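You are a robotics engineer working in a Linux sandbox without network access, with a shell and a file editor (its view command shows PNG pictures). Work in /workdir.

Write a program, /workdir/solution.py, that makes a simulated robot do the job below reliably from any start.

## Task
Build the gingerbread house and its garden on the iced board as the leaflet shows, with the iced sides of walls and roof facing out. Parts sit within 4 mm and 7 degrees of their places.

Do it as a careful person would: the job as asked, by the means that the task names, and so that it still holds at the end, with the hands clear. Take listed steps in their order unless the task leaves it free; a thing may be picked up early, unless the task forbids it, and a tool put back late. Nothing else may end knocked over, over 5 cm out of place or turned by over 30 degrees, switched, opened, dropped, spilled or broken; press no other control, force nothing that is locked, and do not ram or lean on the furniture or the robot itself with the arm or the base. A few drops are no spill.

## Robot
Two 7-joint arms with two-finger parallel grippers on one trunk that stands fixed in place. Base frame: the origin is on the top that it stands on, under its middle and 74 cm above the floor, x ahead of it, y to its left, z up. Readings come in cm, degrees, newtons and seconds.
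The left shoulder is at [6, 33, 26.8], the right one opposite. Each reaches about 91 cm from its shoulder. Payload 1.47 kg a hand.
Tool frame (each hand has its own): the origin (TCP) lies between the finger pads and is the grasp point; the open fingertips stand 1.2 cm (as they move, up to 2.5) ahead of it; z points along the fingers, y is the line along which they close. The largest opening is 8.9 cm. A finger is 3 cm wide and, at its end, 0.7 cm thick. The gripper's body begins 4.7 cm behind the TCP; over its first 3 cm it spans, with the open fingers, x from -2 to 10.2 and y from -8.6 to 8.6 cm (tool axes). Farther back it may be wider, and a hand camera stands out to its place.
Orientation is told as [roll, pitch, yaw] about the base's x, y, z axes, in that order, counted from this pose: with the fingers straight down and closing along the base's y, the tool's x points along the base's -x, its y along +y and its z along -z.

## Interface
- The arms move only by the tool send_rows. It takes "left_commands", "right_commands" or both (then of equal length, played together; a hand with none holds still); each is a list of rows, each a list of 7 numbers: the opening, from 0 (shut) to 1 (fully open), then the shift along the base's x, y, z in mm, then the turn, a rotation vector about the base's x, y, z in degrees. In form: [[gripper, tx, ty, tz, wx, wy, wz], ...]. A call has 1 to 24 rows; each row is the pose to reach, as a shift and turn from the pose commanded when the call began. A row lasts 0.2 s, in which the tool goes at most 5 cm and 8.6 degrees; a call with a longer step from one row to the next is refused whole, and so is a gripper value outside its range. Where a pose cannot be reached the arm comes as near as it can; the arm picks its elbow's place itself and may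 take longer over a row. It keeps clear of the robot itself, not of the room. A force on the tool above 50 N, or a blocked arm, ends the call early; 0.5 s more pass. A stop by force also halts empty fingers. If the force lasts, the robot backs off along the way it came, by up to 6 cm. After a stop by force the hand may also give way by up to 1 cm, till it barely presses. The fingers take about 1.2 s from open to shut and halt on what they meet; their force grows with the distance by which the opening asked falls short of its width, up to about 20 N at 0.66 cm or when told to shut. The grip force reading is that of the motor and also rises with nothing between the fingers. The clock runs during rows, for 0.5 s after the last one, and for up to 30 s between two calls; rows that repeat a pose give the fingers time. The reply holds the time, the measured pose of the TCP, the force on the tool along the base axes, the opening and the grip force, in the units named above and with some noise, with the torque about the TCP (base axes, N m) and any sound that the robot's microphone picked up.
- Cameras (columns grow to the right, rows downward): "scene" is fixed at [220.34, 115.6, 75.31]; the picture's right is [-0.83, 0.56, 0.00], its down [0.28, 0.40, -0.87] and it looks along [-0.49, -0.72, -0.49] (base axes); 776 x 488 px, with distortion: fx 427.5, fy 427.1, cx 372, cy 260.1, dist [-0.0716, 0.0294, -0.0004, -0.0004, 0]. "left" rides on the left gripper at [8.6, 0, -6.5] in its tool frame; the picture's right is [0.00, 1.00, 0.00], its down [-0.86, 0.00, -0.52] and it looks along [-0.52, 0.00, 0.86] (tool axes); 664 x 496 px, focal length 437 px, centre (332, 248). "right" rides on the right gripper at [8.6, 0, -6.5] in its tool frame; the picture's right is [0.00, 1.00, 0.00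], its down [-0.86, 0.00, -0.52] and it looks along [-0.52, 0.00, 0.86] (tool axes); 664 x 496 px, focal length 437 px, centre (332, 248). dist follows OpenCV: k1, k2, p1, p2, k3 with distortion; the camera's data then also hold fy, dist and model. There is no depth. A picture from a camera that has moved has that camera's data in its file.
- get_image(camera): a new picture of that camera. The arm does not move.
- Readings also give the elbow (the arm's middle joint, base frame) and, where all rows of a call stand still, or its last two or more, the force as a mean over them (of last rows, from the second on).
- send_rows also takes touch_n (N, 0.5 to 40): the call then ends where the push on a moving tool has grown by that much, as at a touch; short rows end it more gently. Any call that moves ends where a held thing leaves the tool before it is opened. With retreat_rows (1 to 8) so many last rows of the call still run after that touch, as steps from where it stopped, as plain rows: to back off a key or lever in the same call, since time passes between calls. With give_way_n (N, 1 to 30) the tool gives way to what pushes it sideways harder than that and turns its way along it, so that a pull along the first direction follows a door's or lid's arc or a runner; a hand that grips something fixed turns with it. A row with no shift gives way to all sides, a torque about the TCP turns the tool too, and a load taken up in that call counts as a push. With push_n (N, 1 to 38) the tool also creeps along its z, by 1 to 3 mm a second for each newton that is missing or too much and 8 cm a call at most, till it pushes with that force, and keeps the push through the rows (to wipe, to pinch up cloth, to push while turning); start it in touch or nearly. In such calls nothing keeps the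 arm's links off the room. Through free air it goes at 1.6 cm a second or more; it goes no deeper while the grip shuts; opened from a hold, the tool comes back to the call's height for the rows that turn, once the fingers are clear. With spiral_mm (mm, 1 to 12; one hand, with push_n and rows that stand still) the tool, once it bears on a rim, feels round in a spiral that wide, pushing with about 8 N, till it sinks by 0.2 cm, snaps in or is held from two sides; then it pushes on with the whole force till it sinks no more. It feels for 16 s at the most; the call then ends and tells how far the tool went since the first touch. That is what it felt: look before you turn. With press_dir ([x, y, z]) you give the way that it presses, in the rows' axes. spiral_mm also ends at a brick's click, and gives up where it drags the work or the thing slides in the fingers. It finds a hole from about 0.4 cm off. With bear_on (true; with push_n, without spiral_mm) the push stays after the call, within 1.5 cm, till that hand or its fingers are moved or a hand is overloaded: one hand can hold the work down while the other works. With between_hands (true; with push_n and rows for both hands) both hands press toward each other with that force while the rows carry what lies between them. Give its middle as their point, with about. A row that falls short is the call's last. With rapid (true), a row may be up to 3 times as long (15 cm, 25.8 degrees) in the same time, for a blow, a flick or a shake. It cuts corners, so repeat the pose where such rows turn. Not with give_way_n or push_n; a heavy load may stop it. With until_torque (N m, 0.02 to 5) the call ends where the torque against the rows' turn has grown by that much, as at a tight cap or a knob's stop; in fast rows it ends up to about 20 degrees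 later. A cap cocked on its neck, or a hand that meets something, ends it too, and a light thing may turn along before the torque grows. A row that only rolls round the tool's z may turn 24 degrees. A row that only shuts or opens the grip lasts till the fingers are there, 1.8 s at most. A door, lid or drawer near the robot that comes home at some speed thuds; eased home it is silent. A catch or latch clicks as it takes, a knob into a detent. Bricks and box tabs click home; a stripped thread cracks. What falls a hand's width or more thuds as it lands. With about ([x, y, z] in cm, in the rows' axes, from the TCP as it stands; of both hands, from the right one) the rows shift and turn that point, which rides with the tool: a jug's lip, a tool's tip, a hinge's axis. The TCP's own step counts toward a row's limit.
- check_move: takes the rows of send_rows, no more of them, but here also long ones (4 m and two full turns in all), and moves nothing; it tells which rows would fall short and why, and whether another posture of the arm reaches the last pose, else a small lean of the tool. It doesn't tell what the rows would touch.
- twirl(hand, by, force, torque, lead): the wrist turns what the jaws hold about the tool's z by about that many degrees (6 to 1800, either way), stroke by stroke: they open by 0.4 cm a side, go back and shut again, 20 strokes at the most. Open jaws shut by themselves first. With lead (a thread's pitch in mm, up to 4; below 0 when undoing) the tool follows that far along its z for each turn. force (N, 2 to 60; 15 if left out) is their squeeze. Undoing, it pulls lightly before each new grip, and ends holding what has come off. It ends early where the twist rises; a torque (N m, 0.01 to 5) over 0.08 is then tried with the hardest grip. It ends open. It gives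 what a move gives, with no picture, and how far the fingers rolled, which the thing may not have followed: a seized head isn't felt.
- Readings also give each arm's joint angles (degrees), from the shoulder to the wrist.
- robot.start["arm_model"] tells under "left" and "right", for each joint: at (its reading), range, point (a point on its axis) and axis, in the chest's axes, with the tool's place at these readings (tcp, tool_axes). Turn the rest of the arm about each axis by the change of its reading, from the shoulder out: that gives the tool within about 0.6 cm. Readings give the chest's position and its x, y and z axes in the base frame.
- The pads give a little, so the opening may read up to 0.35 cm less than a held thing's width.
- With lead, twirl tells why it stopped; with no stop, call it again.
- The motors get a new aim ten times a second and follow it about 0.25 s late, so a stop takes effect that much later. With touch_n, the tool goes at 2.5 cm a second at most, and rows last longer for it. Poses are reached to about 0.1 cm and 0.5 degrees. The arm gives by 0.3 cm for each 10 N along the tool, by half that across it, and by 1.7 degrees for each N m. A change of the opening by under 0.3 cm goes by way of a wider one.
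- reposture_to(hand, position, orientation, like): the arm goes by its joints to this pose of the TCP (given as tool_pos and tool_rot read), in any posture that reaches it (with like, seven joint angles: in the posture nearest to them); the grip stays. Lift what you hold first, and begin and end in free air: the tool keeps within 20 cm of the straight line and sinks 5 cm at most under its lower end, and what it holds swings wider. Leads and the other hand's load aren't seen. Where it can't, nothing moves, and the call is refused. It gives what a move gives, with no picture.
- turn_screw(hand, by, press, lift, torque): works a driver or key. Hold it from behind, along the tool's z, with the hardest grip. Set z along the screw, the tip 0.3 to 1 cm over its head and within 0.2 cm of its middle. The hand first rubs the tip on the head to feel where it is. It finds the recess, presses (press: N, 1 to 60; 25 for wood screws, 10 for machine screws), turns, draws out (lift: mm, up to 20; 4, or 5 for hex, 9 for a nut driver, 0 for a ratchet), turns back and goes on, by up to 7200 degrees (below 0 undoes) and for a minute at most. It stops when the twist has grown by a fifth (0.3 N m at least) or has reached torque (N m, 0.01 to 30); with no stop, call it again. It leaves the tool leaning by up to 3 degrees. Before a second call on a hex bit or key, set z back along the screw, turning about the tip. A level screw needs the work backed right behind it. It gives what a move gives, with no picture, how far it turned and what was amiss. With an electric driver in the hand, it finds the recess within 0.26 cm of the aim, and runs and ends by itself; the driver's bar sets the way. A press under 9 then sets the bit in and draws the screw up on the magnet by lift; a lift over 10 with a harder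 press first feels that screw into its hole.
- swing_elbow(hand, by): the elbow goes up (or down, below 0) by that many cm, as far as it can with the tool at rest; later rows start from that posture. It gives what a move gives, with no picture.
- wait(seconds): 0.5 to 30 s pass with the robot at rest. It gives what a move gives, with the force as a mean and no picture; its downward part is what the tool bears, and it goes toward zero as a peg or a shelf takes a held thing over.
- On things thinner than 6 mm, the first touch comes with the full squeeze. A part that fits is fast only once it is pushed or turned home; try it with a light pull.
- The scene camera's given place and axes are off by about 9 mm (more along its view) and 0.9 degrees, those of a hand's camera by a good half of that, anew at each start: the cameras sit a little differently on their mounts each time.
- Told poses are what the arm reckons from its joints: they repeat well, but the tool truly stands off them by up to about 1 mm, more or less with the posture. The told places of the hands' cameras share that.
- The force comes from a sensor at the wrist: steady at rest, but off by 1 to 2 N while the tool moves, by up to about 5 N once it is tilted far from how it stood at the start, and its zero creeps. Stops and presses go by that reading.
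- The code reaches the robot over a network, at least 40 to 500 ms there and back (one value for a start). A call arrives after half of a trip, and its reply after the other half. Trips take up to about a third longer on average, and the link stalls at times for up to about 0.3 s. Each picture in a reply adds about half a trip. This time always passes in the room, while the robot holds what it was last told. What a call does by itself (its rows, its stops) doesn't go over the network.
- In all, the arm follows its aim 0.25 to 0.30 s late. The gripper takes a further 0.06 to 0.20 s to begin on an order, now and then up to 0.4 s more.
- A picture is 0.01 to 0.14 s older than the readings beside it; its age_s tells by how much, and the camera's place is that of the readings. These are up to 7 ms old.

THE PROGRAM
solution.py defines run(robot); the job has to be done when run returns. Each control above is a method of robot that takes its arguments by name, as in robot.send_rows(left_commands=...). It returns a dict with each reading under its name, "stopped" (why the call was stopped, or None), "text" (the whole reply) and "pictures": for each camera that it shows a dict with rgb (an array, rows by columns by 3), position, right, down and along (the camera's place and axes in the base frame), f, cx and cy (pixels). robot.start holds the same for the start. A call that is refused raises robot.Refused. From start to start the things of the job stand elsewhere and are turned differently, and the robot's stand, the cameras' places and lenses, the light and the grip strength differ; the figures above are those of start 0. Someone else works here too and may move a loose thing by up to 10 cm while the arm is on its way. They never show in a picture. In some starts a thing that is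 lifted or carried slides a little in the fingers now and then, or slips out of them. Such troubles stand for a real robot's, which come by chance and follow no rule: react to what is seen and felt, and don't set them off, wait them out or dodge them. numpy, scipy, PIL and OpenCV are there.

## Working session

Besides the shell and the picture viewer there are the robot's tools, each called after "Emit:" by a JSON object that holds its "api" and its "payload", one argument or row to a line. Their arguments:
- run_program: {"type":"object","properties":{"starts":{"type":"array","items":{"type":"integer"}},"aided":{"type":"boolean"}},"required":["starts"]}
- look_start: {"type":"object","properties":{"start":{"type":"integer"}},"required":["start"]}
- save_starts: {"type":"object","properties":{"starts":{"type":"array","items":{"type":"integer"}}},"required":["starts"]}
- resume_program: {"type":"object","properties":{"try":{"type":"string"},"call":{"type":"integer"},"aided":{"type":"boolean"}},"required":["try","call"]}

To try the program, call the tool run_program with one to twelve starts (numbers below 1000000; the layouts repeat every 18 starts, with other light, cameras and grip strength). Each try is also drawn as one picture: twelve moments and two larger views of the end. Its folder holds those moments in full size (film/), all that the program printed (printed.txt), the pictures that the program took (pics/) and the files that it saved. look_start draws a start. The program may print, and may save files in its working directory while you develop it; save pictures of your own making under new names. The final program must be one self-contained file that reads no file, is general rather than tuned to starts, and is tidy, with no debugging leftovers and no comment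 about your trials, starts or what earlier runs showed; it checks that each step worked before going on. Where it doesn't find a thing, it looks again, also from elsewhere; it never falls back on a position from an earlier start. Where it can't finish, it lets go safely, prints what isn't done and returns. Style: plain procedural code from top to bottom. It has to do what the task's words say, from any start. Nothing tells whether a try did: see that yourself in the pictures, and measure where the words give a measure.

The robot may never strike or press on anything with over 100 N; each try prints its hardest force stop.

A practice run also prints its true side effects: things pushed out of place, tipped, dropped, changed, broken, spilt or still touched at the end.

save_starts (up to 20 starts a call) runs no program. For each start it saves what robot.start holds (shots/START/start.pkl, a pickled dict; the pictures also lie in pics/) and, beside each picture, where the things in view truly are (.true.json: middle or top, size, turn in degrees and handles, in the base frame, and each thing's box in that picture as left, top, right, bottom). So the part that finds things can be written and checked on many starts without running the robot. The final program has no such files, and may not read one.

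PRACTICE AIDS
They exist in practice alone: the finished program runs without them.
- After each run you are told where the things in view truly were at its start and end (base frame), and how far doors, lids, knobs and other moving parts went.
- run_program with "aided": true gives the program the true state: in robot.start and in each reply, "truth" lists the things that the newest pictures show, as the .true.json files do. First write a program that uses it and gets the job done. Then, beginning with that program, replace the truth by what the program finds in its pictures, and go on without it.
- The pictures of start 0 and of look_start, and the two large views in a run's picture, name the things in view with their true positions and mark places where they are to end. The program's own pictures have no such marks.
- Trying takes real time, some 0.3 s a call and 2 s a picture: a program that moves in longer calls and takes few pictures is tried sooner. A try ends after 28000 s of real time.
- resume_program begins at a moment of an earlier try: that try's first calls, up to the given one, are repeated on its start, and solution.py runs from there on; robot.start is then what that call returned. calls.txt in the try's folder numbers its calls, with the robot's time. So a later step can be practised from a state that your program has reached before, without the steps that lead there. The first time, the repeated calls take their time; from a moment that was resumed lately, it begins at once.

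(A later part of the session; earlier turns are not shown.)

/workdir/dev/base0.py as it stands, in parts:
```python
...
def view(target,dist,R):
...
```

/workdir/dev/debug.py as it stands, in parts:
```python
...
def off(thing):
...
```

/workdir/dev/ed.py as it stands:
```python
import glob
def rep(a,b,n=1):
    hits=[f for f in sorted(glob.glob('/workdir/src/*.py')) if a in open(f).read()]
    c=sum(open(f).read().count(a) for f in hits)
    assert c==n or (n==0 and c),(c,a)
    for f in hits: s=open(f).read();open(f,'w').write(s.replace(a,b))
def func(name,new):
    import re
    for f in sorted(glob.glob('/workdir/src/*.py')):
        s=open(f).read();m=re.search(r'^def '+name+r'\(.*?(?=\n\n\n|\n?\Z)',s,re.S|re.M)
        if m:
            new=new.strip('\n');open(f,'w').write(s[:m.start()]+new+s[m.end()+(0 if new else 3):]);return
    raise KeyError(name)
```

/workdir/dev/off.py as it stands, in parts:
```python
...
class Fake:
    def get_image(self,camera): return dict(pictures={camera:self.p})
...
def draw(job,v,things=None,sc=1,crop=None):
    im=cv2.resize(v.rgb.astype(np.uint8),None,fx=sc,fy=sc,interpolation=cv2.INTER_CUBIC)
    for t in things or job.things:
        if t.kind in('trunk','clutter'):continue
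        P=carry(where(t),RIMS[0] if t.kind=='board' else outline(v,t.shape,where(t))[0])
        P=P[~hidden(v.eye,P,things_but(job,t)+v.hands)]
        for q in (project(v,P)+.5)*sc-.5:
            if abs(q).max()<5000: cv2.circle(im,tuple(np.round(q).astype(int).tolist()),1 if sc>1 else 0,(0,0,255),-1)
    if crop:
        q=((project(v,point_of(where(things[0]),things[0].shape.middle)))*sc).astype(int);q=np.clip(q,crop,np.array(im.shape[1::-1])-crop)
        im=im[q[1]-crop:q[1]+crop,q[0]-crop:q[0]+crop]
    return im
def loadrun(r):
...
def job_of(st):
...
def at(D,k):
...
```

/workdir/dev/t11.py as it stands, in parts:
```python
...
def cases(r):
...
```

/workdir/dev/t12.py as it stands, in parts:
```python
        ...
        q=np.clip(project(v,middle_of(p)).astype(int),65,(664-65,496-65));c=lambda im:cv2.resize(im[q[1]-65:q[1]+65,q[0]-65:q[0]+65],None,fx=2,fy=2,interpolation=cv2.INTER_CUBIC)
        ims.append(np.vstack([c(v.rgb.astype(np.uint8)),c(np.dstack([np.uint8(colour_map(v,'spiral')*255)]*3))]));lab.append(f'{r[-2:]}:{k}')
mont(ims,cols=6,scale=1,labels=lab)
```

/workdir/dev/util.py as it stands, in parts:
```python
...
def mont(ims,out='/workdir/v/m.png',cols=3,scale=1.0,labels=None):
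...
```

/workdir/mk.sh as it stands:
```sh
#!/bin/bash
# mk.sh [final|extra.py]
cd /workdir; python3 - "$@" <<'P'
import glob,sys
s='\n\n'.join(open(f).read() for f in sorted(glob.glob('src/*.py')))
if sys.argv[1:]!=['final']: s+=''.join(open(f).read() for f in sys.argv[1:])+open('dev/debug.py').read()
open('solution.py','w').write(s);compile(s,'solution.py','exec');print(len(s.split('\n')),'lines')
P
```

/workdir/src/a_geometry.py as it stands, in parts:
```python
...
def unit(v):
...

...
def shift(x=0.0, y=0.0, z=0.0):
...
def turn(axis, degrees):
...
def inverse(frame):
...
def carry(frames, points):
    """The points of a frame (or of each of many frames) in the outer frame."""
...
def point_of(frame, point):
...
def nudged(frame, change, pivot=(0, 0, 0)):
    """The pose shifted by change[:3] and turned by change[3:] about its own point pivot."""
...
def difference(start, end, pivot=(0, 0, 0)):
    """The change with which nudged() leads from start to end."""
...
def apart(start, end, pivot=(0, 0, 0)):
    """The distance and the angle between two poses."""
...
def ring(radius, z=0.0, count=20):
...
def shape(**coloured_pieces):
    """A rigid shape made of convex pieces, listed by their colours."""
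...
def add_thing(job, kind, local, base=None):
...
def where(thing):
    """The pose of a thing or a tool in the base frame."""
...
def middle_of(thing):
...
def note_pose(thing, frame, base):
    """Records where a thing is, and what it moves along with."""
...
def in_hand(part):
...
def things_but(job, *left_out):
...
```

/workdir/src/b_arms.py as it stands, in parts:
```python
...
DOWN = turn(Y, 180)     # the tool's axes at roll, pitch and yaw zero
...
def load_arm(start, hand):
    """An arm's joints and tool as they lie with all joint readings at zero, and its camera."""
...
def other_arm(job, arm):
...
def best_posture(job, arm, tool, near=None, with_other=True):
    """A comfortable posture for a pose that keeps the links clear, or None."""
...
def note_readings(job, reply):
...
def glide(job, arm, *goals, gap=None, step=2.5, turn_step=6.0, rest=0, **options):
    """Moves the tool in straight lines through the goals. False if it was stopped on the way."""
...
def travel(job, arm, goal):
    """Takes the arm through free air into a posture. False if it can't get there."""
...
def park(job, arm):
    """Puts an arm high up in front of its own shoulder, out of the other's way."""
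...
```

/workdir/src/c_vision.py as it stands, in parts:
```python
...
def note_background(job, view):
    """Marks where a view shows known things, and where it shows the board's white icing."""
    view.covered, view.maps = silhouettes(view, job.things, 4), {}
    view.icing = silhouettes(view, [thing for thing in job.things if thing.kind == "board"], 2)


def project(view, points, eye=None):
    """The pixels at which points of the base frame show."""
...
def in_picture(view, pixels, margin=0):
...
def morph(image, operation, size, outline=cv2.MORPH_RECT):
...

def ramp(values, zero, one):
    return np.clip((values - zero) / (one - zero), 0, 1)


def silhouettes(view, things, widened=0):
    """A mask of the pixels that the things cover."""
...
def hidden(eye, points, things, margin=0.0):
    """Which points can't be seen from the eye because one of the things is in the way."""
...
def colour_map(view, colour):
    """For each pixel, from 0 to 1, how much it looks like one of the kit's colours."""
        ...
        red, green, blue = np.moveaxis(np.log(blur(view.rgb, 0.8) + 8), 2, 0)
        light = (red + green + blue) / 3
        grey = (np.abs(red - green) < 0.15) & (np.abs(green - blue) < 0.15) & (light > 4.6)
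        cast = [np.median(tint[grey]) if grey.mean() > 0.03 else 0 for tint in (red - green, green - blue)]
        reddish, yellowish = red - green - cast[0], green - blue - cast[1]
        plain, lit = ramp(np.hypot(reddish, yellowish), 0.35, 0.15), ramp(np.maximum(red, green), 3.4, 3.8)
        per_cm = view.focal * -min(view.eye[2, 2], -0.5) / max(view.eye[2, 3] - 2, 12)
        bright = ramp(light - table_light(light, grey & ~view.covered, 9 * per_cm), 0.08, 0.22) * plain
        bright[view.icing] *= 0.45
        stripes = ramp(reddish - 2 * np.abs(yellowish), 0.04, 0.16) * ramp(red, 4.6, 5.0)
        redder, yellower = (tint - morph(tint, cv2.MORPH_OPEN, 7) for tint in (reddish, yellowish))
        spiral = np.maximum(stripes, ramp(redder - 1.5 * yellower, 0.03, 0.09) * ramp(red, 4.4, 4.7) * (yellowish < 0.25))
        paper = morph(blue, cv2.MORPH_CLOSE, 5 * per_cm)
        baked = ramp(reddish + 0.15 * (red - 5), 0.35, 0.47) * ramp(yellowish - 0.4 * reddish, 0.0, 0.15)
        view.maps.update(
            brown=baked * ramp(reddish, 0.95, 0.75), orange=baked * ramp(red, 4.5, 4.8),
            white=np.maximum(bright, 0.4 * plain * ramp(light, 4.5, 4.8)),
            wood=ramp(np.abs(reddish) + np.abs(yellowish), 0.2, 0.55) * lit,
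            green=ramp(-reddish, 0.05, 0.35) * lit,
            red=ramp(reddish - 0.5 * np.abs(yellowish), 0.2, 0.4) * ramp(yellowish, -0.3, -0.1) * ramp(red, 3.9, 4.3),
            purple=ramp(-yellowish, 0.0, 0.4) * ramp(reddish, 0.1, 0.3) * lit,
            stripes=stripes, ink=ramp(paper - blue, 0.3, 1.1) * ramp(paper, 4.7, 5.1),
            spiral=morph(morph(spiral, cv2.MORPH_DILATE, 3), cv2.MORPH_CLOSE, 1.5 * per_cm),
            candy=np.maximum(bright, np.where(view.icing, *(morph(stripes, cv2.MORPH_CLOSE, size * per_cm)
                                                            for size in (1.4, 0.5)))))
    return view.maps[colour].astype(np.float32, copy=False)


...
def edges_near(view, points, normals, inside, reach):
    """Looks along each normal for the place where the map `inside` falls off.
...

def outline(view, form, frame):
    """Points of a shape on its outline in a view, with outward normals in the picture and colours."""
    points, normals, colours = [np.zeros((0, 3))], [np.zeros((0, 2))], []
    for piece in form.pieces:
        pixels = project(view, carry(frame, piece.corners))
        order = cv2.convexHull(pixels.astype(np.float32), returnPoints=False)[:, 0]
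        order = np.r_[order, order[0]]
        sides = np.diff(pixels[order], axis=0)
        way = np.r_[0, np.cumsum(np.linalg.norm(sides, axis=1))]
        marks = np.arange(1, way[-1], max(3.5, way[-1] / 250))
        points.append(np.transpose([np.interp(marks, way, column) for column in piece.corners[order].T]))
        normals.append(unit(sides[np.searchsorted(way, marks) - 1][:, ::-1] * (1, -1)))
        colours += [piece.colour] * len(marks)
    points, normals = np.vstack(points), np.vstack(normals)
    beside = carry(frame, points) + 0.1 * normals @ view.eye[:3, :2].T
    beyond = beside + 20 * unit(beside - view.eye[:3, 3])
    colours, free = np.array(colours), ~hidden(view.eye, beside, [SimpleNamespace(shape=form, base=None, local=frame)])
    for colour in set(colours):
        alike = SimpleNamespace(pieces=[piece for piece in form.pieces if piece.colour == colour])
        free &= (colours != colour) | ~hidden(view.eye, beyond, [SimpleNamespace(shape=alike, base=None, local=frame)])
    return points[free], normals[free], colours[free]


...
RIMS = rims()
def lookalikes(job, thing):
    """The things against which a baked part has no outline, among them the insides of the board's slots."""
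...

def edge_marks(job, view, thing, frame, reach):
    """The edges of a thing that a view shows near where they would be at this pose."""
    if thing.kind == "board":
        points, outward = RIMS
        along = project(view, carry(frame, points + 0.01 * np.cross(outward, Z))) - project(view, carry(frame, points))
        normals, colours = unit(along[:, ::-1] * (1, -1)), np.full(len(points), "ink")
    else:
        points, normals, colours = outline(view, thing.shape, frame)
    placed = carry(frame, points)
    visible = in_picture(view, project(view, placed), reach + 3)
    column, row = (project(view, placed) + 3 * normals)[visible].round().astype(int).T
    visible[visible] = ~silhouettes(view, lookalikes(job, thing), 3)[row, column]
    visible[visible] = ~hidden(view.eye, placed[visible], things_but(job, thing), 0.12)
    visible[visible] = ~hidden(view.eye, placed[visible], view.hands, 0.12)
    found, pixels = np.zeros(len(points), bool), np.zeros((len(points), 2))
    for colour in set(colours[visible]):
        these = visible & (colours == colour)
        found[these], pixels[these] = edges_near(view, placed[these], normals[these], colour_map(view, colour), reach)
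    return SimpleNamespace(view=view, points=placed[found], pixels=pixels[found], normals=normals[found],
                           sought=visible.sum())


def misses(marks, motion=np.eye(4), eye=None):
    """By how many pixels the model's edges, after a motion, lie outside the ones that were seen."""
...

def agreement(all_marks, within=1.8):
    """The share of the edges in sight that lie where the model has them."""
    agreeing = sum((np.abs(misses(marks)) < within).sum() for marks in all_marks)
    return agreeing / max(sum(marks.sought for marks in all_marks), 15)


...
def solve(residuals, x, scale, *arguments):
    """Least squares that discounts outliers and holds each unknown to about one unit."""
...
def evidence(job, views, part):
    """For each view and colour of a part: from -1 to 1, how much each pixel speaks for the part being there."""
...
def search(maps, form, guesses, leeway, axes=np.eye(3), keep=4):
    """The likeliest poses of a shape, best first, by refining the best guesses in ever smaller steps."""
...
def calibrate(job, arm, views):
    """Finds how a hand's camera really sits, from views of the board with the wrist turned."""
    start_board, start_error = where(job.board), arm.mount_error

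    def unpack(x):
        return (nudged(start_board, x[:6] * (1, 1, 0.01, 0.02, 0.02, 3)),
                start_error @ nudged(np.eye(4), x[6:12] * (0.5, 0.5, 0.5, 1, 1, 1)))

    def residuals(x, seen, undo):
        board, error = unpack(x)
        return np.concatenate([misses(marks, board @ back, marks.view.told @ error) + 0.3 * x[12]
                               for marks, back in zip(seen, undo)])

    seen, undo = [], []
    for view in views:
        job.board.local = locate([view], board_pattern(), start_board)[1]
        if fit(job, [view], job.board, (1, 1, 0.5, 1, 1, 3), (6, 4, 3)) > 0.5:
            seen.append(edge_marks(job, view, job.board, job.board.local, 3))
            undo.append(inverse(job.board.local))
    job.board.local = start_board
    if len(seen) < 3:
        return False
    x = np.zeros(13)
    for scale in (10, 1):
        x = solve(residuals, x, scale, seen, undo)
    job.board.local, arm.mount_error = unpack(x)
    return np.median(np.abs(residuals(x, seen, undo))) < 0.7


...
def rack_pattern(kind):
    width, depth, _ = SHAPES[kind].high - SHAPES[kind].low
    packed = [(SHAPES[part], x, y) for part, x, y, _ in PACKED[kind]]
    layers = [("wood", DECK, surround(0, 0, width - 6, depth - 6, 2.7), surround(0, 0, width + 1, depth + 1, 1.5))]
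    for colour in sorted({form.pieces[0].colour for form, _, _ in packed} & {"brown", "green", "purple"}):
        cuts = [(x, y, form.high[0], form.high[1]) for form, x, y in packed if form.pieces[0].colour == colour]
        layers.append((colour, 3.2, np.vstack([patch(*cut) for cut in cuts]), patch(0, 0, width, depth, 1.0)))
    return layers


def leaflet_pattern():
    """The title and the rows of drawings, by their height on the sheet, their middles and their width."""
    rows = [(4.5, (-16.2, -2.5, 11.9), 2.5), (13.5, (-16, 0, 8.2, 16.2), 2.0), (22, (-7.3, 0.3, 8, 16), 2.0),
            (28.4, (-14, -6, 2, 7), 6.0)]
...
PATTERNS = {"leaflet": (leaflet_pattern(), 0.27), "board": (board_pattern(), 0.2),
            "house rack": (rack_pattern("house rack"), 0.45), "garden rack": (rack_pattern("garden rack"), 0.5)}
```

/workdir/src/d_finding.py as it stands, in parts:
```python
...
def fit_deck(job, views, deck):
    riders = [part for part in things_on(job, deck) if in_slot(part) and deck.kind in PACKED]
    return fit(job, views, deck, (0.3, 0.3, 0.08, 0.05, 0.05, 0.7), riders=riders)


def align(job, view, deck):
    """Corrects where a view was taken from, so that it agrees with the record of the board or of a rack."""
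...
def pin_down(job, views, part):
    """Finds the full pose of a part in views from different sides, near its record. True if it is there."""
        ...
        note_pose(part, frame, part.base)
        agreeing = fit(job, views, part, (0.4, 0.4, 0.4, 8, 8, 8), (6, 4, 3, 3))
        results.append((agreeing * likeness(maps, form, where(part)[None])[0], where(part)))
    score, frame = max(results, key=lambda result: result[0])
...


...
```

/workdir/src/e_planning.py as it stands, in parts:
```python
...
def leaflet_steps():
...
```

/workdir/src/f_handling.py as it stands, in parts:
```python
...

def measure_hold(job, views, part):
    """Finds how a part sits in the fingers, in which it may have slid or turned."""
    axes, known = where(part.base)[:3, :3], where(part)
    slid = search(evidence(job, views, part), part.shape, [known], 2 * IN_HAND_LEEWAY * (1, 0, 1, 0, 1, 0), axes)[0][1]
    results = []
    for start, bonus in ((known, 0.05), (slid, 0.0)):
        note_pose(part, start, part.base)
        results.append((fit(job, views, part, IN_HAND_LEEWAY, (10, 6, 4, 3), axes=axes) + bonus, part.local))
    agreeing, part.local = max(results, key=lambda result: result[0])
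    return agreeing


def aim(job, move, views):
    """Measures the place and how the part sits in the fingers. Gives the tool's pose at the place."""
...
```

Emit:
{"api": "run_program", "payload": {
  "starts": [1,4],
  "aided": true
}}

```text
start 1: the program ran to its end; ended at 144 s after 108 calls; force stops 0; side effects: none; picture: runs/019_start1/film.png
truly, at the start (base frame, cm): iced board middle [43.0, 2.0, 0.9], turned 90.0 degrees; gable with doorway middle [42.0, -34.9, 6.2], turned 85.0 degrees; gable with window middle [34.5, -34.2, 6.2], turned 85.0 degrees; red door cookie middle [45.0, 34.5, 3.2], turned 90.0 degrees; chimney cookie middle [44.9, 47.7, 2.1], turned 137.0 degrees; side wall cookie middle [49.9, -35.6, 3.8], turned 85.0 degrees; roof cookie middle [43.3, -20.9, 4.4], turned 85.0 degrees; tree cookie with a foot middle [44.5, 21.5, 3.6], turned 90.0 degrees; tree cookie with a tip middle [38.5, 21.5, 3.8], turned 90.0 degrees; candy cane middle [30.1, 43.3, 0.5], turned -156.0 degrees; side wall cookie middle [51.3, -21.7, 3.8], turned 85.0 degrees; roof cookie middle [35.8, -20.2, 4.4], turned 85.0 degrees; tree cookie with a foot middle [44.5, 28.0, 3.6], turned 90.0 degrees; tree cookie with a tip middle [38.5, 28.0, 3.8], turned 90.0 degrees; candy cane middle [48.8, 54.8, 0.5], turned -89.0 degrees; gumdrop middle [53.5, 28.0, 3.3], turned 90.0 degrees
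truly, at the end (base frame, cm): iced board middle [43.0, 2.0, 0.9], turned 90.0 degrees; gable with doorway middle [42.0, -34.9, 6.2], turned 85.0 degrees; gable with window middle [34.5, -34.2, 6.2], turned 85.0 degrees; red door cookie middle [45.0, 34.5, 3.2], turned 90.0 degrees; chimney cookie middle [44.9, 47.7, 2.1], turned 137.0 degrees; side wall cookie middle [49.9, -35.6, 3.8], turned 85.0 degrees; roof cookie middle [43.3, -20.9, 4.4], turned 85.0 degrees; tree cookie with a foot middle [44.5, 21.5, 3.6], turned 90.0 degrees; tree cookie with a tip middle [38.5, 21.5, 3.8], turned 90.0 degrees; candy cane middle [30.1, 43.3, 0.5], turned -156.0 degrees; side wall cookie middle [51.3, -21.7, 3.8], turned 85.0 degrees; roof cookie middle [35.8, -20.2, 4.4], turned 85.0 degrees; tree cookie with a foot middle [44.5, 28.0, 3.6], turned 90.0 degrees; tree cookie with a tip middle [38.5, 28.0, 3.8], turned 90.0 degrees; candy cane middle [48.8, 53.8, 0.5], turned -89.0 degrees; gumdrop middle [53.5, 28.0, 3.3], turned 90.0 degrees
8.1:8.08/0.1 8.0:8.0/0.1 7.95:8.0/0.1 7.9:7.96/1.1 7.85:7.96/1.8 7.9:7.96/1.4 7.85:7.96/2.0 7.8:7.96/3.1 lifted 7.96 1.3 [{'name': 'candy cane', 'centre': [30.1, 43.3, 0.5], 'size': [3.2, 1.0, 8.1], 'yaw': -156.0, 'tilt': 90, 'foot_top_z': [0.0, 1.0]}, {'name': 'candy cane', 'centre': [48.7, 54.8, 5.5], 'size': [3.2, 1.0, 8.1], 'yaw': -89.0, 'tilt': 90, 'foot_top_z': [5.0, 6.0]}]
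2:2.04/0.1 0.9:0.96/1.4 0.9:0.96/0.9 0.85:0.96/1.0 0.8:0.96/12.7 0.75:0.96/3.8 0.75:0.96/13.0 0.75:0.96/3.8 0.7:0.96/5.7 0.6:0.96/6.5 0.4:0.96/15.1 0:0.96/21.7 0:0.96/21.8 0:0.96/21.9 0:0.96/22.0 [108 144s/236 p2] END

start 4: the program ran to its end; ended at 147 s after 108 calls; force stops 0; side effects: none; picture: runs/019_start4/film.png
truly, at the start (base frame, cm): iced board middle [45.7, -6.3, 0.9], turned 91.0 degrees; gable with doorway middle [44.7, -42.4, 6.2], turned 91.0 degrees; gable with window middle [37.2, -42.5, 6.2], turned 91.0 degrees; red door cookie middle [45.0, 29.5, 3.2], turned 90.0 degrees; chimney cookie middle [61.5, 20.8, 2.1], turned -110.0 degrees; side wall cookie middle [52.7, -42.2, 3.8], turned 91.0 degrees; roof cookie middle [44.4, -28.4, 4.4], turned 91.0 degrees; tree cookie with a foot middle [44.5, 16.5, 3.6], turned 90.0 degrees; tree cookie with a tip middle [38.5, 16.5, 3.8], turned 90.0 degrees; candy cane middle [27.6, 46.4, 0.5], turned 27.0 degrees; side wall cookie middle [52.4, -28.2, 3.8], turned 91.0 degrees; roof cookie middle [36.9, -28.5, 4.4], turned 91.0 degrees; tree cookie with a foot middle [44.5, 23.0, 3.6], turned 90.0 degrees; tree cookie with a tip middle [38.5, 23.0, 3.8], turned 90.0 degrees; candy cane middle [31.6, 23.1, 0.5], turned 166.0 degrees; gumdrop middle [53.5, 23.0, 3.3], turned 90.0 degrees
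truly, at the end (base frame, cm): iced board middle [45.7, -6.3, 0.9], turned 91.0 degrees; gable with doorway middle [44.7, -42.4, 6.2], turned 91.0 degrees; gable with window middle [37.2, -42.5, 6.2], turned 91.0 degrees; red door cookie middle [45.0, 29.5, 3.2], turned 90.0 degrees; chimney cookie middle [61.5, 20.8, 2.1], turned -110.0 degrees; side wall cookie middle [52.7, -42.2, 3.8], turned 91.0 degrees; roof cookie middle [44.4, -28.4, 4.4], turned 91.0 degrees; tree cookie with a foot middle [44.5, 16.5, 3.6], turned 90.0 degrees; tree cookie with a tip middle [38.5, 16.5, 3.8], turned 90.0 degrees; candy cane middle [28.5, 46.7, 0.5], turned 27.0 degrees; side wall cookie middle [52.4, -28.2, 3.8], turned 91.0 degrees; roof cookie middle [36.9, -28.5, 4.4], turned 91.0 degrees; tree cookie with a foot middle [44.5, 23.0, 3.6], turned 90.0 degrees; tree cookie with a tip middle [38.5, 23.0, 3.8], turned 90.0 degrees; candy cane middle [31.6, 23.1, 0.5], turned 166.0 degrees; gumdrop middle [53.5, 23.0, 3.3], turned 90.0 degrees
8.1:8.09/0.1 8.0:8.01/0.0 7.95:8.01/0.0 7.9:7.95/1.4 7.85:7.95/2.4 7.9:7.95/1.4 7.85:7.95/2.6 7.8:7.95/3.4 lifted 7.95 1.3 [{'name': 'candy cane', 'centre': [27.7, 46.2, 5.6], 'size': [3.2, 1.0, 8.1], 'yaw': 27.0, 'tilt': 90, 'foot_top_z': [5.1, 6.1]}, {'name': 'candy cane', 'centre': [31.6, 23.1, 0.5], 'size': [3.2, 1.0, 8.1], 'yaw': 166.0, 'tilt': 90, 'foot_top_z': [0.0, 1.0]}]
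2:1.96/0.1 0.9:0.95/0.0 0.9:0.95/0.5 0.85:0.95/1.7 0.8:0.95/16.4 0.75:0.95/4.8 0.75:0.95/16.6 0.75:0.95/5.3 0.7:0.95/8.0 0.6:0.95/8.2 0.4:0.95/13.4 0:0.95/28.0 0:0.95/28.0 0:0.95/27.8 0:0.95/28.2 [108 147s/236 p2] END
```

```bash
cd /workdir && cat > /tmp/e.py <<'EOF'
exec(open('dev/ed.py').read())
# ---- vision
rep('''        redder, yellower = (tint - morph(tint, cv2.MORPH_OPEN, 7) for tint in (reddish, yellowish))
        spiral = np.maximum(stripes, ramp(redder - 1.5 * yellower, 0.03, 0.09) * ramp(red, 4.4, 4.7) * (yellowish < 0.25))
''','''        redder, yellower = (tint - morph(tint, cv2.MORPH_OPEN, 7) for tint in (reddish, yellowish))
        spiral = ramp(redder - 1.5 * yellower, 0.03, 0.09) * ramp(red, 4.4, 4.7) * (yellowish < 0.25)
''')
rep('''            spiral=morph(morph(spiral, cv2.MORPH_DILATE, 3), cv2.MORPH_CLOSE, 1.5 * per_cm),
            candy=np.maximum(bright, np.where(view.icing, *(morph(stripes, cv2.MORPH_CLOSE, size * per_cm)
                                                            for size in (1.4, 0.5)))))
''','''            candy=np.max([bright, morph(stripes, cv2.MORPH_CLOSE, 0.5 * per_cm), bridged(spiral, 2.2 * per_cm)], 0))
''')
rep('''def ramp(values''','''def bridged(image, length):
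    """A map from 0 to 1 with the straight gaps up to a length filled."""
    image, half, results = morph(np.uint8(255 * image), cv2.MORPH_DILATE, 3), int(length / 2), []
    for end in np.round(ring(half, count=24)[:12, :2]).astype(int):
        line = cv2.line(np.zeros((2 * half + 1,) * 2, np.uint8), (half + end).tolist(), (half - end).tolist(), 1)
        results.append(cv2.morphologyEx(image, cv2.MORPH_CLOSE, line | line[::-1, ::-1]))
    return np.max(results, 0) / 255


def ramp(values''')
rep('''    """Marks where a view shows known things, and where it shows the board's white icing."""
    view.covered, view.maps = silhouettes(view, job.things, 4), {}
    view.icing = silhouettes(view, [thing for thing in job.things if thing.kind == "board"], 2)''',
'''    """Marks where a view shows known things, and where these are white."""
    view.covered, view.maps = silhouettes(view, job.things, 4), {}
    view.whites = silhouettes(view, [thing for thing in job.things if thing.kind in ("board", "leaflet")], 2)''')
rep('bright[view.icing] *= 0.45','bright[view.whites] *= 0.3')
func('edge_marks','''
def edge_marks(job, view, thing, reach):
    """The edges of a thing that a view shows near where its record has them.

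    A close view counts as if it were taken from farther away, as the camera's place is not exact.
    """
    frame = where(thing)
    zoom = np.clip(24 / np.linalg.norm(middle_of(thing) - view.eye[:3, 3]), 1, 2.5)
    if thing.kind == "board":
        points, outward = RIMS
        along = project(view, carry(frame, points + 0.01 * np.cross(outward, Z))) - project(view, carry(frame, points))
        normals, colours, zoom = unit(along[:, ::-1] * (1, -1)), np.full(len(points), "ink"), 1
    else:
        points, normals, colours = outline(view, thing.shape, frame, 3.5 * zoom)
    placed, reach = carry(frame, points), round(reach * zoom)
    visible = in_picture(view, project(view, placed), reach + 3)
    column, row = (project(view, placed) + 3 * normals)[visible].round().astype(int).T
    visible[visible] = ~silhouettes(view, lookalikes(job, thing), 3)[row, column]
    visible[visible] = ~hidden(view.eye, placed[visible], things_but(job, thing), 0.12)
    visible[visible] = ~hidden(view.eye, placed[visible], view.hands, 0.12)
    found, pixels = np.zeros(len(points), bool), np.zeros((len(points), 2))
    for colour in set(colours[visible]):
        these = visible & (colours == colour)
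        found[these], pixels[these] = edges_near(view, placed[these], normals[these], colour_map(view, colour), reach)
    return SimpleNamespace(view=view, points=placed[found], pixels=pixels[found], normals=normals[found] / zoom,
                           sought=visible.sum())
''')
rep('def outline(view, form, frame):','def outline(view, form, frame, spacing):')
rep('max(3.5, way[-1] / 250)','max(spacing, way[-1] / 250)')
func('agreement','''
def agreement(job, views, things, within=1.8):
    """How many of the edge points in sight lie where the records have them, out of how many, and their share."""
    seen = [edge_marks(job, view, thing, within + 1.2) for view in views for thing in things]
    count = sum((1 / (1 + (misses(marks) / within) ** 4)).sum() for marks in seen)
    sought = sum(marks.sought for marks in seen)
    return SimpleNamespace(count=count, sought=sought, share=count / max(sought, 15))
''')
func('fit','''
def fit(job, views, thing, leeway, reaches=(8, 5, 3), riders=(), axes=np.eye(3), pivot=None):
    """Moves the record of a thing onto its edges in the views, and tells how well they agree.

    The leeway is how far it may be off along and about the given axes. Riders move with it.
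    """
    start, pivot = where(thing), thing.shape.middle if pivot is None else pivot

    def moved(x):
        change = x[:6] * leeway
        return nudged(start, np.r_[axes @ change[:3], axes @ change[3:]], pivot)

    def residuals(x, seen, undo):
        return np.concatenate([misses(marks, moved(x) @ undo) + 0.15 * x[6] for marks in seen])

    x = np.zeros(7)
    for reach in reaches:
        seen = [edge_marks(job, view, one, reach) for view in views for one in (thing, *riders)]
        x = solve(residuals, x, reach / 4, seen, inverse(where(thing)))
        note_pose(thing, moved(x), thing.base)
    return agreement(job, views, (thing, *riders))
''')
rep('''(6, 4, 3)) > 0.5:
            seen.append(edge_marks(job, view, job.board, job.board.local, 3))''','''(6, 4, 3)).share > 0.5:
            seen.append(edge_marks(job, view, job.board, 3))''')
rep('''    return layers




PATTERNS''','''    return layers


PATTERNS''')
rep('''(0.3, 0.3, 0.08, 0.05, 0.05, 0.7), riders=riders)''','''(0.3, 0.3, 0.08, 0.05, 0.05, 0.7), riders=riders).share''')
rep('''(6, 4, 3, 3))
''','''(6, 4, 3, 3)).share
''')
func('measure_hold','''
def measure_hold(job, views, part):
    """Finds how a part sits in the fingers. It is taken to have slid only where that fits clearly better."""
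    axes, known, pads = where(part.base)[:3, :3], where(part), point_of(inverse(part.local), Z)
    least = 1.15 * fit(job, views, part, (0.12, 0.005, 0.05, 0.02, 0.7, 0.02), (6, 4, 3), axes=axes).count + 6
    best, leeway = part.local, np.array([0.4, 0, 0.4, 0, 6, 0])
    for start in (known, search(evidence(job, views, part), part.shape, [known], 2 * leeway, axes)[0][1]):
        note_pose(part, start, part.base)
        result = fit(job, views, part, leeway * (0.4, 0, 0.4, 0, 1, 0), (10, 6, 4, 3), axes=axes, pivot=pads)
        if result.count > least and result.share > 0.5:
            best, least = part.local, result.count + 3
    part.local = best
''')
EOF
python3 /tmp/e.py; sed -i 's/outline(v,t.shape,where(t))/outline(v,t.shape,where(t),3.5)/' dev/off.py
python3 - <<'EOF'
s=open('/workdir/dev/t11.py').read()
a=s.index('ACROSS=');s=s[:a]+'''
for r in sys.argv[1:]:
    D=loadrun(r)
    for c in cases(r):
        spot=[s for s in leaflet_steps() if s.name==c['name']][0];s=''
        k3=max(c['holds'][1])+1;nxt=job_of(D['log'][k3]['state']);prior=None
        for ks in c['holds']+[[k3,k3+1]]:
            job,own=at(D,ks[0]);_,w=at(D,ks[1]);p=[t for t in job.things if in_hand(t)][0]
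            if prior is None: prior=p.local
            p.local=prior;ax=where(p.base)[:3,:3]
            fit_deck(job,[own],job.board);align(job,w,job.board)
            measure_hold(job,[own,w],p);a=agreement(job,[own,w],[p])
            F=inverse(where(job.board))@nxt.arms[p.base.hand=='right'].local@p.local
            T=min(spot.let_go,key=lambda f:apart(f,F)[1]);A=(inverse(where(job.board))@where(p.base))[:3,1];A=unit(A*(1,1,0));d=F[:3,3]-T[:3,3]
            ch=difference(prior,p.local,p.shape.middle);prior=p.local
            s+=f" | {d@np.cross(A,Z)*100:.0f},{d@A*100:.0f} z{ch[2]*100:.0f} r{ch[4]:.0f} {a.count:.0f}/{a.sought}"
        az=np.degrees(np.arctan2(abs(w.eye[:3,2]@np.cross(ax[:,1],Z)),abs(w.eye[:3,2]@(ax[:,1]*(1,1,0)))))
        print(c['name'][-6:],'hit' if c['hit'] else 'MISS',ks[1],f'az{az:.0f}'+s)
'''
open('/workdir/dev/t11.py','w').write(s)
EOF
(python3 dev/t11.py 018_start4 > /tmp/a.txt &  python3 dev/t11.py 018_start9 > /tmp/b.txt; wait; cat /tmp/a.txt /tmp/b.txt)
```

```text
window hit 27 az28 | 1,3 z-6 r-0 244/292 | -1,7 z6 r0 216/242 | -4,6 z-4 r0 189/200
t wall hit 36 az1 | 8,6 z-6 r0 109/116 | 14,3 z-1 r0 60/61 | 12,6 z1 r0 46/51
t wall hit 45 az32 | -2,-0 z-7 r0 66/77 | 15,-0 z-2 r0 58/58 | 13,-0 z1 r0 43/51
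oorway MISS 54 az59 | -5,4 z5 r1 189/218 | 0,3 z-2 r-0 159/187 | -0,3 z0 r-0 155/183
door MISS 65 az1 | -7,-3 z-5 r-0 55/64 | -7,-6 z0 r-0 38/50 | -5,-5 z7 r-0 39/52
t roof hit 76 az31 | 6,-4 z1 r0 84/90 | -0,-1 z1 r0 83/88 | -2,3 z4 r-0 48/56
t roof hit 85 az32 | -4,-16 z11 r0 96/151 | -5,-12 z0 r0 114/131 | -2,-11 z1 r-0 72/92
himney hit 95 az59 | 15,3 z-1 r2 69/91 | 10,4 z-8 r-1 51/62 | 8,3 z3 r-0 32/40
e foot MISS 104 az89 | 37,6 z-4 r-0 70/73 | 43,7 z-3 r-0 57/62 | 36,8 z0 r-0 67/74
e foot MISS 119 az61 | 6,-6 z-6 r-1 57/68 | 9,-5 z-5 r-0 59/66 | 11,-7 z1 r-0 51/59
ee tip hit 130 az2 | -4,-1 z-11 r-1 53/71 | -3,-2 z-4 r0 38/55 | -5,-2 z-3 r0 26/32
ee tip hit 139 az1 | -1,1 z-3 r0 62/84 | -4,3 z-7 r-0 50/68 | -5,2 z-0 r-0 26/35
y cane hit 159 az31 | -13,-6 z-5 r-3 48/76 | -9,-6 z3 r-1 47/73 | -2,-3 z-9 r-1 25/44
drop 1 MISS 302 az59 | 2,-4 z-1 r-0 22/32 | 9,-3 z-1 r-0 9/18 | -1,0 z-1 r-0 10/18
drop 2 MISS 314 az61 | -1,11 z-6 r-0 38/40 | -2,8 z-1 r-0 33/34 | 2,9 z2 r-0 31/33
drop 3 hit 326 az58 | -2,-5 z-3 r-0 41/44 | -5,-4 z-4 r-0 42/43 | -5,-10 z3 r-0 19/19
drop 4 hit 336 az61 | -3,12 z-8 r-0 39/47 | -12,9 z5 r-0 18/22 | -5,9 z-1 r0 5/18
window MISS 27 az30 | 2,4 z-1 r0 252/296 | 2,1 z-4 r0 225/249 | -1,3 z2 r0 220/243
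t wall MISS 38 az30 | -9,13 z-8 r-0 96/108 | 3,11 z4 r0 52/60 | 2,11 z3 r-0 51/57
t wall hit 55 az1 | 5,10 z2 r-0 68/93 | 34,8 z-1 r0 27/38 | 50,8 z-1 r0 28/29
oorway hit 64 az29 | 8,6 z5 r-0 232/273 | -8,6 z-7 r1 177/209 | -3,4 z-2 r-0 168/191
door hit 73 az1 | -5,1 z-9 r-0 62/66 | -5,-3 z4 r-0 44/52 | -3,-3 z0 r-0 15/23
t roof hit 82 az89 | 0,1 z-13 r1 40/133 | -0,-3 z-4 r-1 83/116 | 0,0 z4 r-0 47/92
t roof hit 91 az30 | 2,-1 z-17 r-0 122/128 | 7,-5 z0 r-0 86/90 | 6,-4 z5 r-0 80/85
himney hit 101 az31 | -6,-8 z-1 r1 73/94 | -8,-11 z-4 r0 20/35 | -11,-11 z2 r-0 4/13
e foot hit 110 az30 | 6,-6 z-7 r-2 75/89 | 4,-6 z-2 r-0 74/85 | 51,-5 z-70 r-10 59/91
e foot MISS 119 az61 | 18,-3 z-5 r-0 64/75 | 25,-4 z2 r-0 61/71 | 22,-3 z-4 r-0 60/71
ee tip hit 134 az1 | 0,1 z-8 r-0 54/81 | -1,1 z-6 r1 47/65 | -2,-0 z-1 r-0 29/38
ee tip hit 143 az31 | 4,3 z0 r-0 58/80 | 2,0 z-3 r0 51/72 | -3,-1 z5 r0 17/18
y cane MISS 163 az31 | 9,-4 z-3 r-3 67/103 | 10,-3 z-2 r-0 66/99 | 13,-4 z-2 r-0 58/103
drop 1 hit 180 az30 | -5,-0 z-11 r-0 23/27 | -13,-5 z1 r-0 10/12 | -14,-7 z1 r-0 10/11
drop 2 hit 190 az61 | -2,3 z-7 r-0 34/37 | -5,2 z1 r-0 31/35 | -1,1 z0 r0 13/13
drop 3 hit 200 az60 | -11,7 z-9 r-1 42/44 | -5,5 z-3 r-0 41/43 | -12,7 z-4 r-0 20/20
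drop 4 hit 210 az61 | -4,3 z-10 r-0 34/41 | -10,1 z1 r0 14/19 | -10,1 z3 r-0 10/15
```

```bash
cd /workdir && cat > dev/marks.py <<'EOF'
# marks.py run:k,k ... : found edge marks (green) and model (blue) of the held part
exec(open('dev/off.py').read())
ims=[];lab=[]
for a in sys.argv[1:]:
    r,ks=a.split(':');D=loadrun(r)
    for k in map(int,ks.split(',')):
        job,v=at(D,k);p=[t for t in job.things if in_hand(t)][0];align(job,v,job.board)
        m=edge_marks(job,v,p,6);S=3;im=cv2.resize(v.rgb.astype(np.uint8),None,fx=S,fy=S,interpolation=cv2.INTER_CUBIC)
        for P,c in((project(v,m.points),(0,0,255)),(m.pixels,(0,255,0))):
            for q in (P+.5)*S-.5: cv2.circle(im,tuple(np.round(q).astype(int).tolist()),1,c,-1)
        q=np.clip((project(v,middle_of(p))*S).astype(int),195,np.array(im.shape[1::-1])-195)
        ims.append(im[q[1]-195:q[1]+195,q[0]-195:q[0]+195]);lab.append(f'{r[-2:]}:{k}')
mont(ims,cols=4,scale=1,labels=lab)
EOF
python3 dev/marks.py 018_start9:50,53,110 018_start4:34
```

```text
(no output)
```

View /workdir/v/m.png

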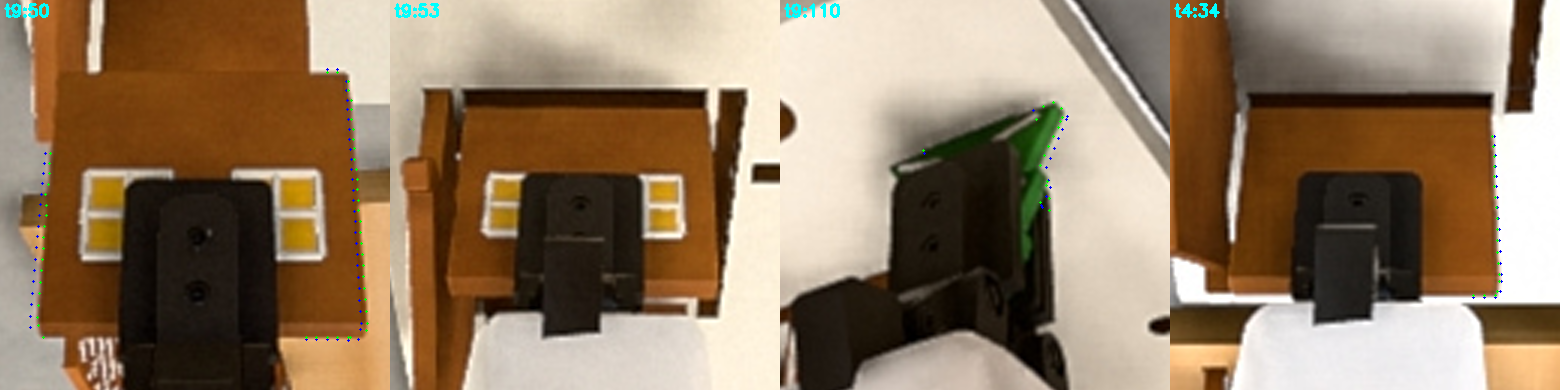

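```bash
cd /workdir && cat > dev/e21.py <<'EOF'


def run(robot):
    job = SimpleNamespace(robot=robot, arms=[load_arm(robot.start, hand) for hand in ("left", "right")], things=[], large={})
    note_readings(job, robot.start); add_thing(job, "trunk", np.eye(4)); rng = np.random.default_rng(1); out = []
    for arm in job.arms: glide(job, arm, shift(z=max(0, 35 - where(arm)[2, 3])) @ where(arm), step=4)
    for arm in job.arms:
        park(job, other_arm(job, arm))
        for k in range(6):
            T = shift(48 + rng.uniform(-5, 5), rng.uniform(-10, 10), 24) @ turn(Z, rng.uniform(0, 360)) @ DOWN
            q = best_posture(job, arm, shift(z=5) @ T, arm.posture)
            if q is None or not travel(job, arm, q): continue
            T = nudged(T, rng.normal(size=6) * (.15, .15, 0, .3, .3, .3)); line = []
            for z in ((1.5, 1.2, .9, .6, .3, 0) if k % 2 else (.3, .3, .3, .3, .3, 0)):
                glide(job, arm, shift(z=z) @ T, step=1.2 if not line else .1)
                e = difference(shift(z=z) @ T, where(arm), 7 * Z); line.append(f'{e[0]*100:.0f},{e[1]*100:.0f},{e[2]*100:.0f}/{np.hypot(*e[3:5]):.1f},{e[5]:.1f}')
            out.append(f'{arm.hand[0]}{k} ' + '  '.join(line))
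    open('out.txt', 'w').write('\n'.join(out) + '\n')
EOF
./mk.sh dev/e21.py
```

```text
1796 lines
```

Emit:
{"api": "run_program", "payload": {
  "starts": [9],
  "aided": true
}}

```text
start 9: the program ran to its end; ended at 163 s after 88 calls; force stops 0; side effects: none; picture: runs/020_start9/film.png
truly, at the start (base frame, cm): iced board middle [43.5, 0.4, 0.9], turned 91.0 degrees; gable with doorway middle [44.9, -42.2, 6.2], turned 99.0 degrees; gable with window middle [37.5, -43.4, 6.2], turned 99.0 degrees; red door cookie middle [44.7, 35.4, 3.2], turned 93.0 degrees; chimney cookie middle [43.0, 47.7, 2.1], turned -62.0 degrees; side wall cookie middle [52.8, -40.9, 3.8], turned 99.0 degrees; roof cookie middle [42.7, -28.4, 4.4], turned 99.0 degrees; tree cookie with a foot middle [44.8, 22.4, 3.6], turned 93.0 degrees; tree cookie with a tip middle [38.8, 22.1, 3.8], turned 93.0 degrees; candy cane middle [58.0, 11.9, 0.5], turned 170.0 degrees; side wall cookie middle [50.5, -27.1, 3.8], turned 99.0 degrees; roof cookie middle [35.3, -29.6, 4.4], turned 99.0 degrees; tree cookie with a foot middle [44.5, 28.9, 3.6], turned 93.0 degrees; tree cookie with a tip middle [38.5, 28.6, 3.8], turned 93.0 degrees; candy cane middle [22.6, 30.1, 0.5], turned -62.0 degrees; gumdrop middle [53.5, 29.3, 3.3], turned 93.0 degrees
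truly, at the end (base frame, cm): iced board middle [43.5, 0.4, 0.9], turned 91.0 degrees; gable with doorway middle [44.9, -42.2, 6.2], turned 99.0 degrees; gable with window middle [37.5, -43.4, 6.2], turned 99.0 degrees; red door cookie middle [44.7, 35.4, 3.2], turned 93.0 degrees; chimney cookie middle [43.0, 47.7, 2.1], turned -62.0 degrees; side wall cookie middle [52.8, -40.9, 3.8], turned 99.0 degrees; roof cookie middle [42.7, -28.4, 4.4], turned 99.0 degrees; tree cookie with a foot middle [44.8, 22.4, 3.6], turned 93.0 degrees; tree cookie with a tip middle [38.8, 22.1, 3.8], turned 93.0 degrees; candy cane middle [58.0, 11.9, 0.5], turned 170.0 degrees; side wall cookie middle [50.5, -27.1, 3.8], turned 99.0 degrees; roof cookie middle [35.3, -29.6, 4.4], turned 99.0 degrees; tree cookie with a foot middle [44.5, 28.9, 3.6], turned 93.0 degrees; tree cookie with a tip middle [38.5, 28.6, 3.8], turned 93.0 degrees; candy cane middle [22.6, 30.1, 0.5], turned -62.0 degrees; gumdrop middle [53.5, 29.3, 3.3], turned 93.0 degrees
[88 163s/140 p-1] END
```

```bash
cd /workdir && cat runs/020*/out.txt
```

```text
l0 -11,8,-12/0.2,-0.0  7,-10,10/0.2,-0.1  -4,7,0/0.4,-0.1  -3,4,-1/0.2,-0.0  6,-10,-1/0.2,-0.1  -10,13,0/0.4,0.4
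l1 4,-0,1/0.3,0.3  -1,1,7/0.3,-0.1  -4,4,-3/0.3,0.4  2,-10,-2/0.3,-0.2  6,11,1/0.2,-0.1  -10,3,-6/0.2,-0.1
l2 1,6,5/0.5,0.0  2,-0,6/0.3,-0.1  3,-7,-6/0.3,0.0  -9,6,8/0.3,0.0  0,-0,-9/0.3,0.0  3,-0,-1/0.5,0.0
l3 -3,-0,-10/0.3,0.2  2,-7,8/0.4,-0.3  -7,-2,-4/0.1,0.2  8,12,1/0.1,-0.3  -2,-2,4/0.1,0.2  -2,-8,-4/0.4,-0.3
l4 -3,-3,-4/0.0,-0.2  -6,0,-1/0.0,-0.2  7,0,-3/0.0,0.3  -2,2,9/0.0,-0.1  7,1,-7/0.0,-0.2  -6,1,4/0.0,-0.2
l5 -2,-5,-2/0.2,-0.3  -3,-2,3/0.5,0.3  1,-1,-5/0.0,-0.3  3,-1,1/0.0,0.3  3,1,1/0.5,-0.3  -3,-2,-0/0.0,0.3
r0 -6,-8,0/0.1,-0.1  7,7,1/0.5,-0.1  -2,-3,0/0.1,0.0  -2,-3,-1/0.0,-0.1  6,8,-1/0.1,-0.1  -2,-3,0/0.0,-0.1
r1 -1,-6,1/0.1,0.3  0,0,-8/0.4,-0.2  5,-2,1/0.1,0.2  -8,0,1/0.1,0.2  7,1,6/0.1,-0.3  1,0,-10/0.1,0.2
r2 2,-4,-1/0.1,-0.2  3,9,4/0.1,-0.2  2,-9,2/0.4,0.3  -0,1,2/0.1,-0.3  -1,2,1/0.1,0.3  4,5,-7/0.1,-0.2
r3 -4,10,1/0.3,0.1  6,-6,3/0.3,0.1  1,2,-2/0.3,-0.4  -3,-7,6/0.5,0.1  2,7,-3/0.3,0.1  -1,-3,1/0.3,0.1
r4 5,-2,1/0.2,-0.2  -2,2,4/0.2,0.3  -1,7,-6/0.3,-0.2  -1,-3,3/0.1,-0.2  -1,-5,2/0.1,0.3  -0,-2,-6/0.1,-0.2
r5 -3,-4,3/0.1,0.2  2,5,-4/0.2,-0.3  -0,5,7/0.2,0.2  -3,-10,-4/0.4,-0.3  -4,3,-2/0.2,0.2  7,6,8/0.5,0.2
```

```bash
cd /workdir && cat > dev/e22.py <<'EOF'


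def run(robot):
    job = SimpleNamespace(robot=robot, arms=[load_arm(robot.start, hand) for hand in ("left", "right")], things=[], large={})
    note_readings(job, robot.start); add_thing(job, "trunk", np.eye(4)); out = []
    arm = job.arms[0]
    glide(job, arm, shift(z=max(0, 35 - where(arm)[2, 3])) @ where(arm), step=4)
    travel(job, arm, best_posture(job, arm, shift(48, 30, 16) @ turn(Z, 60) @ DOWN, arm.posture))
    T0 = where(arm); q0 = arm.posture; C = np.zeros(6); P = []
    def rec(tag, pic=False):
        e = difference(T0, where(arm)) - C
        out.append(f'{tag} cmd {np.round(C*100).astype(int)[[0,2,5]]} err {np.round(e[:3]*100).astype(int)} {np.round(e[3:]*10).astype(int)} q {np.round((arm.posture-q0)*10).astype(int)}')
        if pic: p = robot.get_image(camera='left')['pictures']['left']; P.append((C.copy(), where(arm), p, T0))
    def mv(d, n=1, pic=False, **k):
        d = np.array(d, float); C[:] += d
        note_readings(job, robot.send_rows(left_commands=[[1] + (d * (10, 10, 10, 1, 1, 1) * i / n).tolist() for i in range(1, n + 1)], **k)); rec('m', pic)
    rec('start', True)
    for _ in range(2): note_readings(job, robot.wait(seconds=1)); rec('w')
    for _ in range(2): mv([0] * 6)
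    for s in (1, -1):
        for _ in range(5): mv([0, 0, 0, 0, 0, .1 * s], pic=True)
    for s in (1, -1):
        for _ in range(6): mv([.03 * s, 0, 0, 0, 0, 0], pic=True)
    for _ in range(2): note_readings(job, robot.wait(seconds=1)); rec('w')
    for _ in range(4): mv([0, 0, -.3, 0, 0, 0], 3, pic=True)
    for _ in range(3): note_readings(job, robot.wait(seconds=1)); rec('w', True)
    for _ in range(2): mv([0] * 6, 6)
    for _ in range(3): mv([0, 0, -.3, 0, 0, 0], 5, touch_n=3)
    open('out.txt', 'w').write('\n'.join(out) + '\n'); pickle.dump(P, open('P.pkl', 'wb'))
EOF
./mk.sh dev/e22.py
```

```text
1807 lines
```

Emit:
{"api": "run_program", "payload": {
  "starts": [9],
  "aided": true
}}

```text
start 9: the program ran to its end; ended at 80 s after 72 calls; force stops 0; side effects: none; picture: runs/021_start9/film.png
truly, at the start (base frame, cm): iced board middle [43.5, 0.4, 0.9], turned 91.0 degrees; gable with doorway middle [44.9, -42.2, 6.2], turned 99.0 degrees; gable with window middle [37.5, -43.4, 6.2], turned 99.0 degrees; red door cookie middle [44.7, 35.4, 3.2], turned 93.0 degrees; chimney cookie middle [43.0, 47.7, 2.1], turned -62.0 degrees; side wall cookie middle [52.8, -40.9, 3.8], turned 99.0 degrees; roof cookie middle [42.7, -28.4, 4.4], turned 99.0 degrees; tree cookie with a foot middle [44.8, 22.4, 3.6], turned 93.0 degrees; tree cookie with a tip middle [38.8, 22.1, 3.8], turned 93.0 degrees; candy cane middle [58.0, 11.9, 0.5], turned 170.0 degrees; side wall cookie middle [50.5, -27.1, 3.8], turned 99.0 degrees; roof cookie middle [35.3, -29.6, 4.4], turned 99.0 degrees; tree cookie with a foot middle [44.5, 28.9, 3.6], turned 93.0 degrees; tree cookie with a tip middle [38.5, 28.6, 3.8], turned 93.0 degrees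; candy cane middle [22.6, 30.1, 0.5], turned -62.0 degrees; gumdrop middle [53.5, 29.3, 3.3], turned 93.0 degrees
truly, at the end (base frame, cm): iced board middle [43.5, 0.4, 0.9], turned 91.0 degrees; gable with doorway middle [44.9, -42.2, 6.2], turned 99.0 degrees; gable with window middle [37.5, -43.4, 6.2], turned 99.0 degrees; red door cookie middle [44.7, 35.4, 3.2], turned 93.0 degrees; chimney cookie middle [43.0, 47.7, 2.1], turned -62.0 degrees; side wall cookie middle [52.8, -40.9, 3.8], turned 99.0 degrees; roof cookie middle [42.7, -28.4, 4.4], turned 99.0 degrees; tree cookie with a foot middle [44.8, 22.4, 3.6], turned 93.0 degrees; tree cookie with a tip middle [38.8, 22.1, 3.8], turned 93.0 degrees; candy cane middle [58.0, 11.9, 0.5], turned 170.0 degrees; side wall cookie middle [50.5, -27.1, 3.8], turned 99.0 degrees; roof cookie middle [35.3, -29.6, 4.4], turned 99.0 degrees; tree cookie with a foot middle [44.5, 28.9, 3.6], turned 93.0 degrees; tree cookie with a tip middle [38.5, 28.6, 3.8], turned 93.0 degrees; candy cane middle [22.6, 30.1, 0.5], turned -62.0 degrees; gumdrop middle [53.5, 29.3, 3.3], turned 93.0 degrees
[72 79s/81 p-1] END
```

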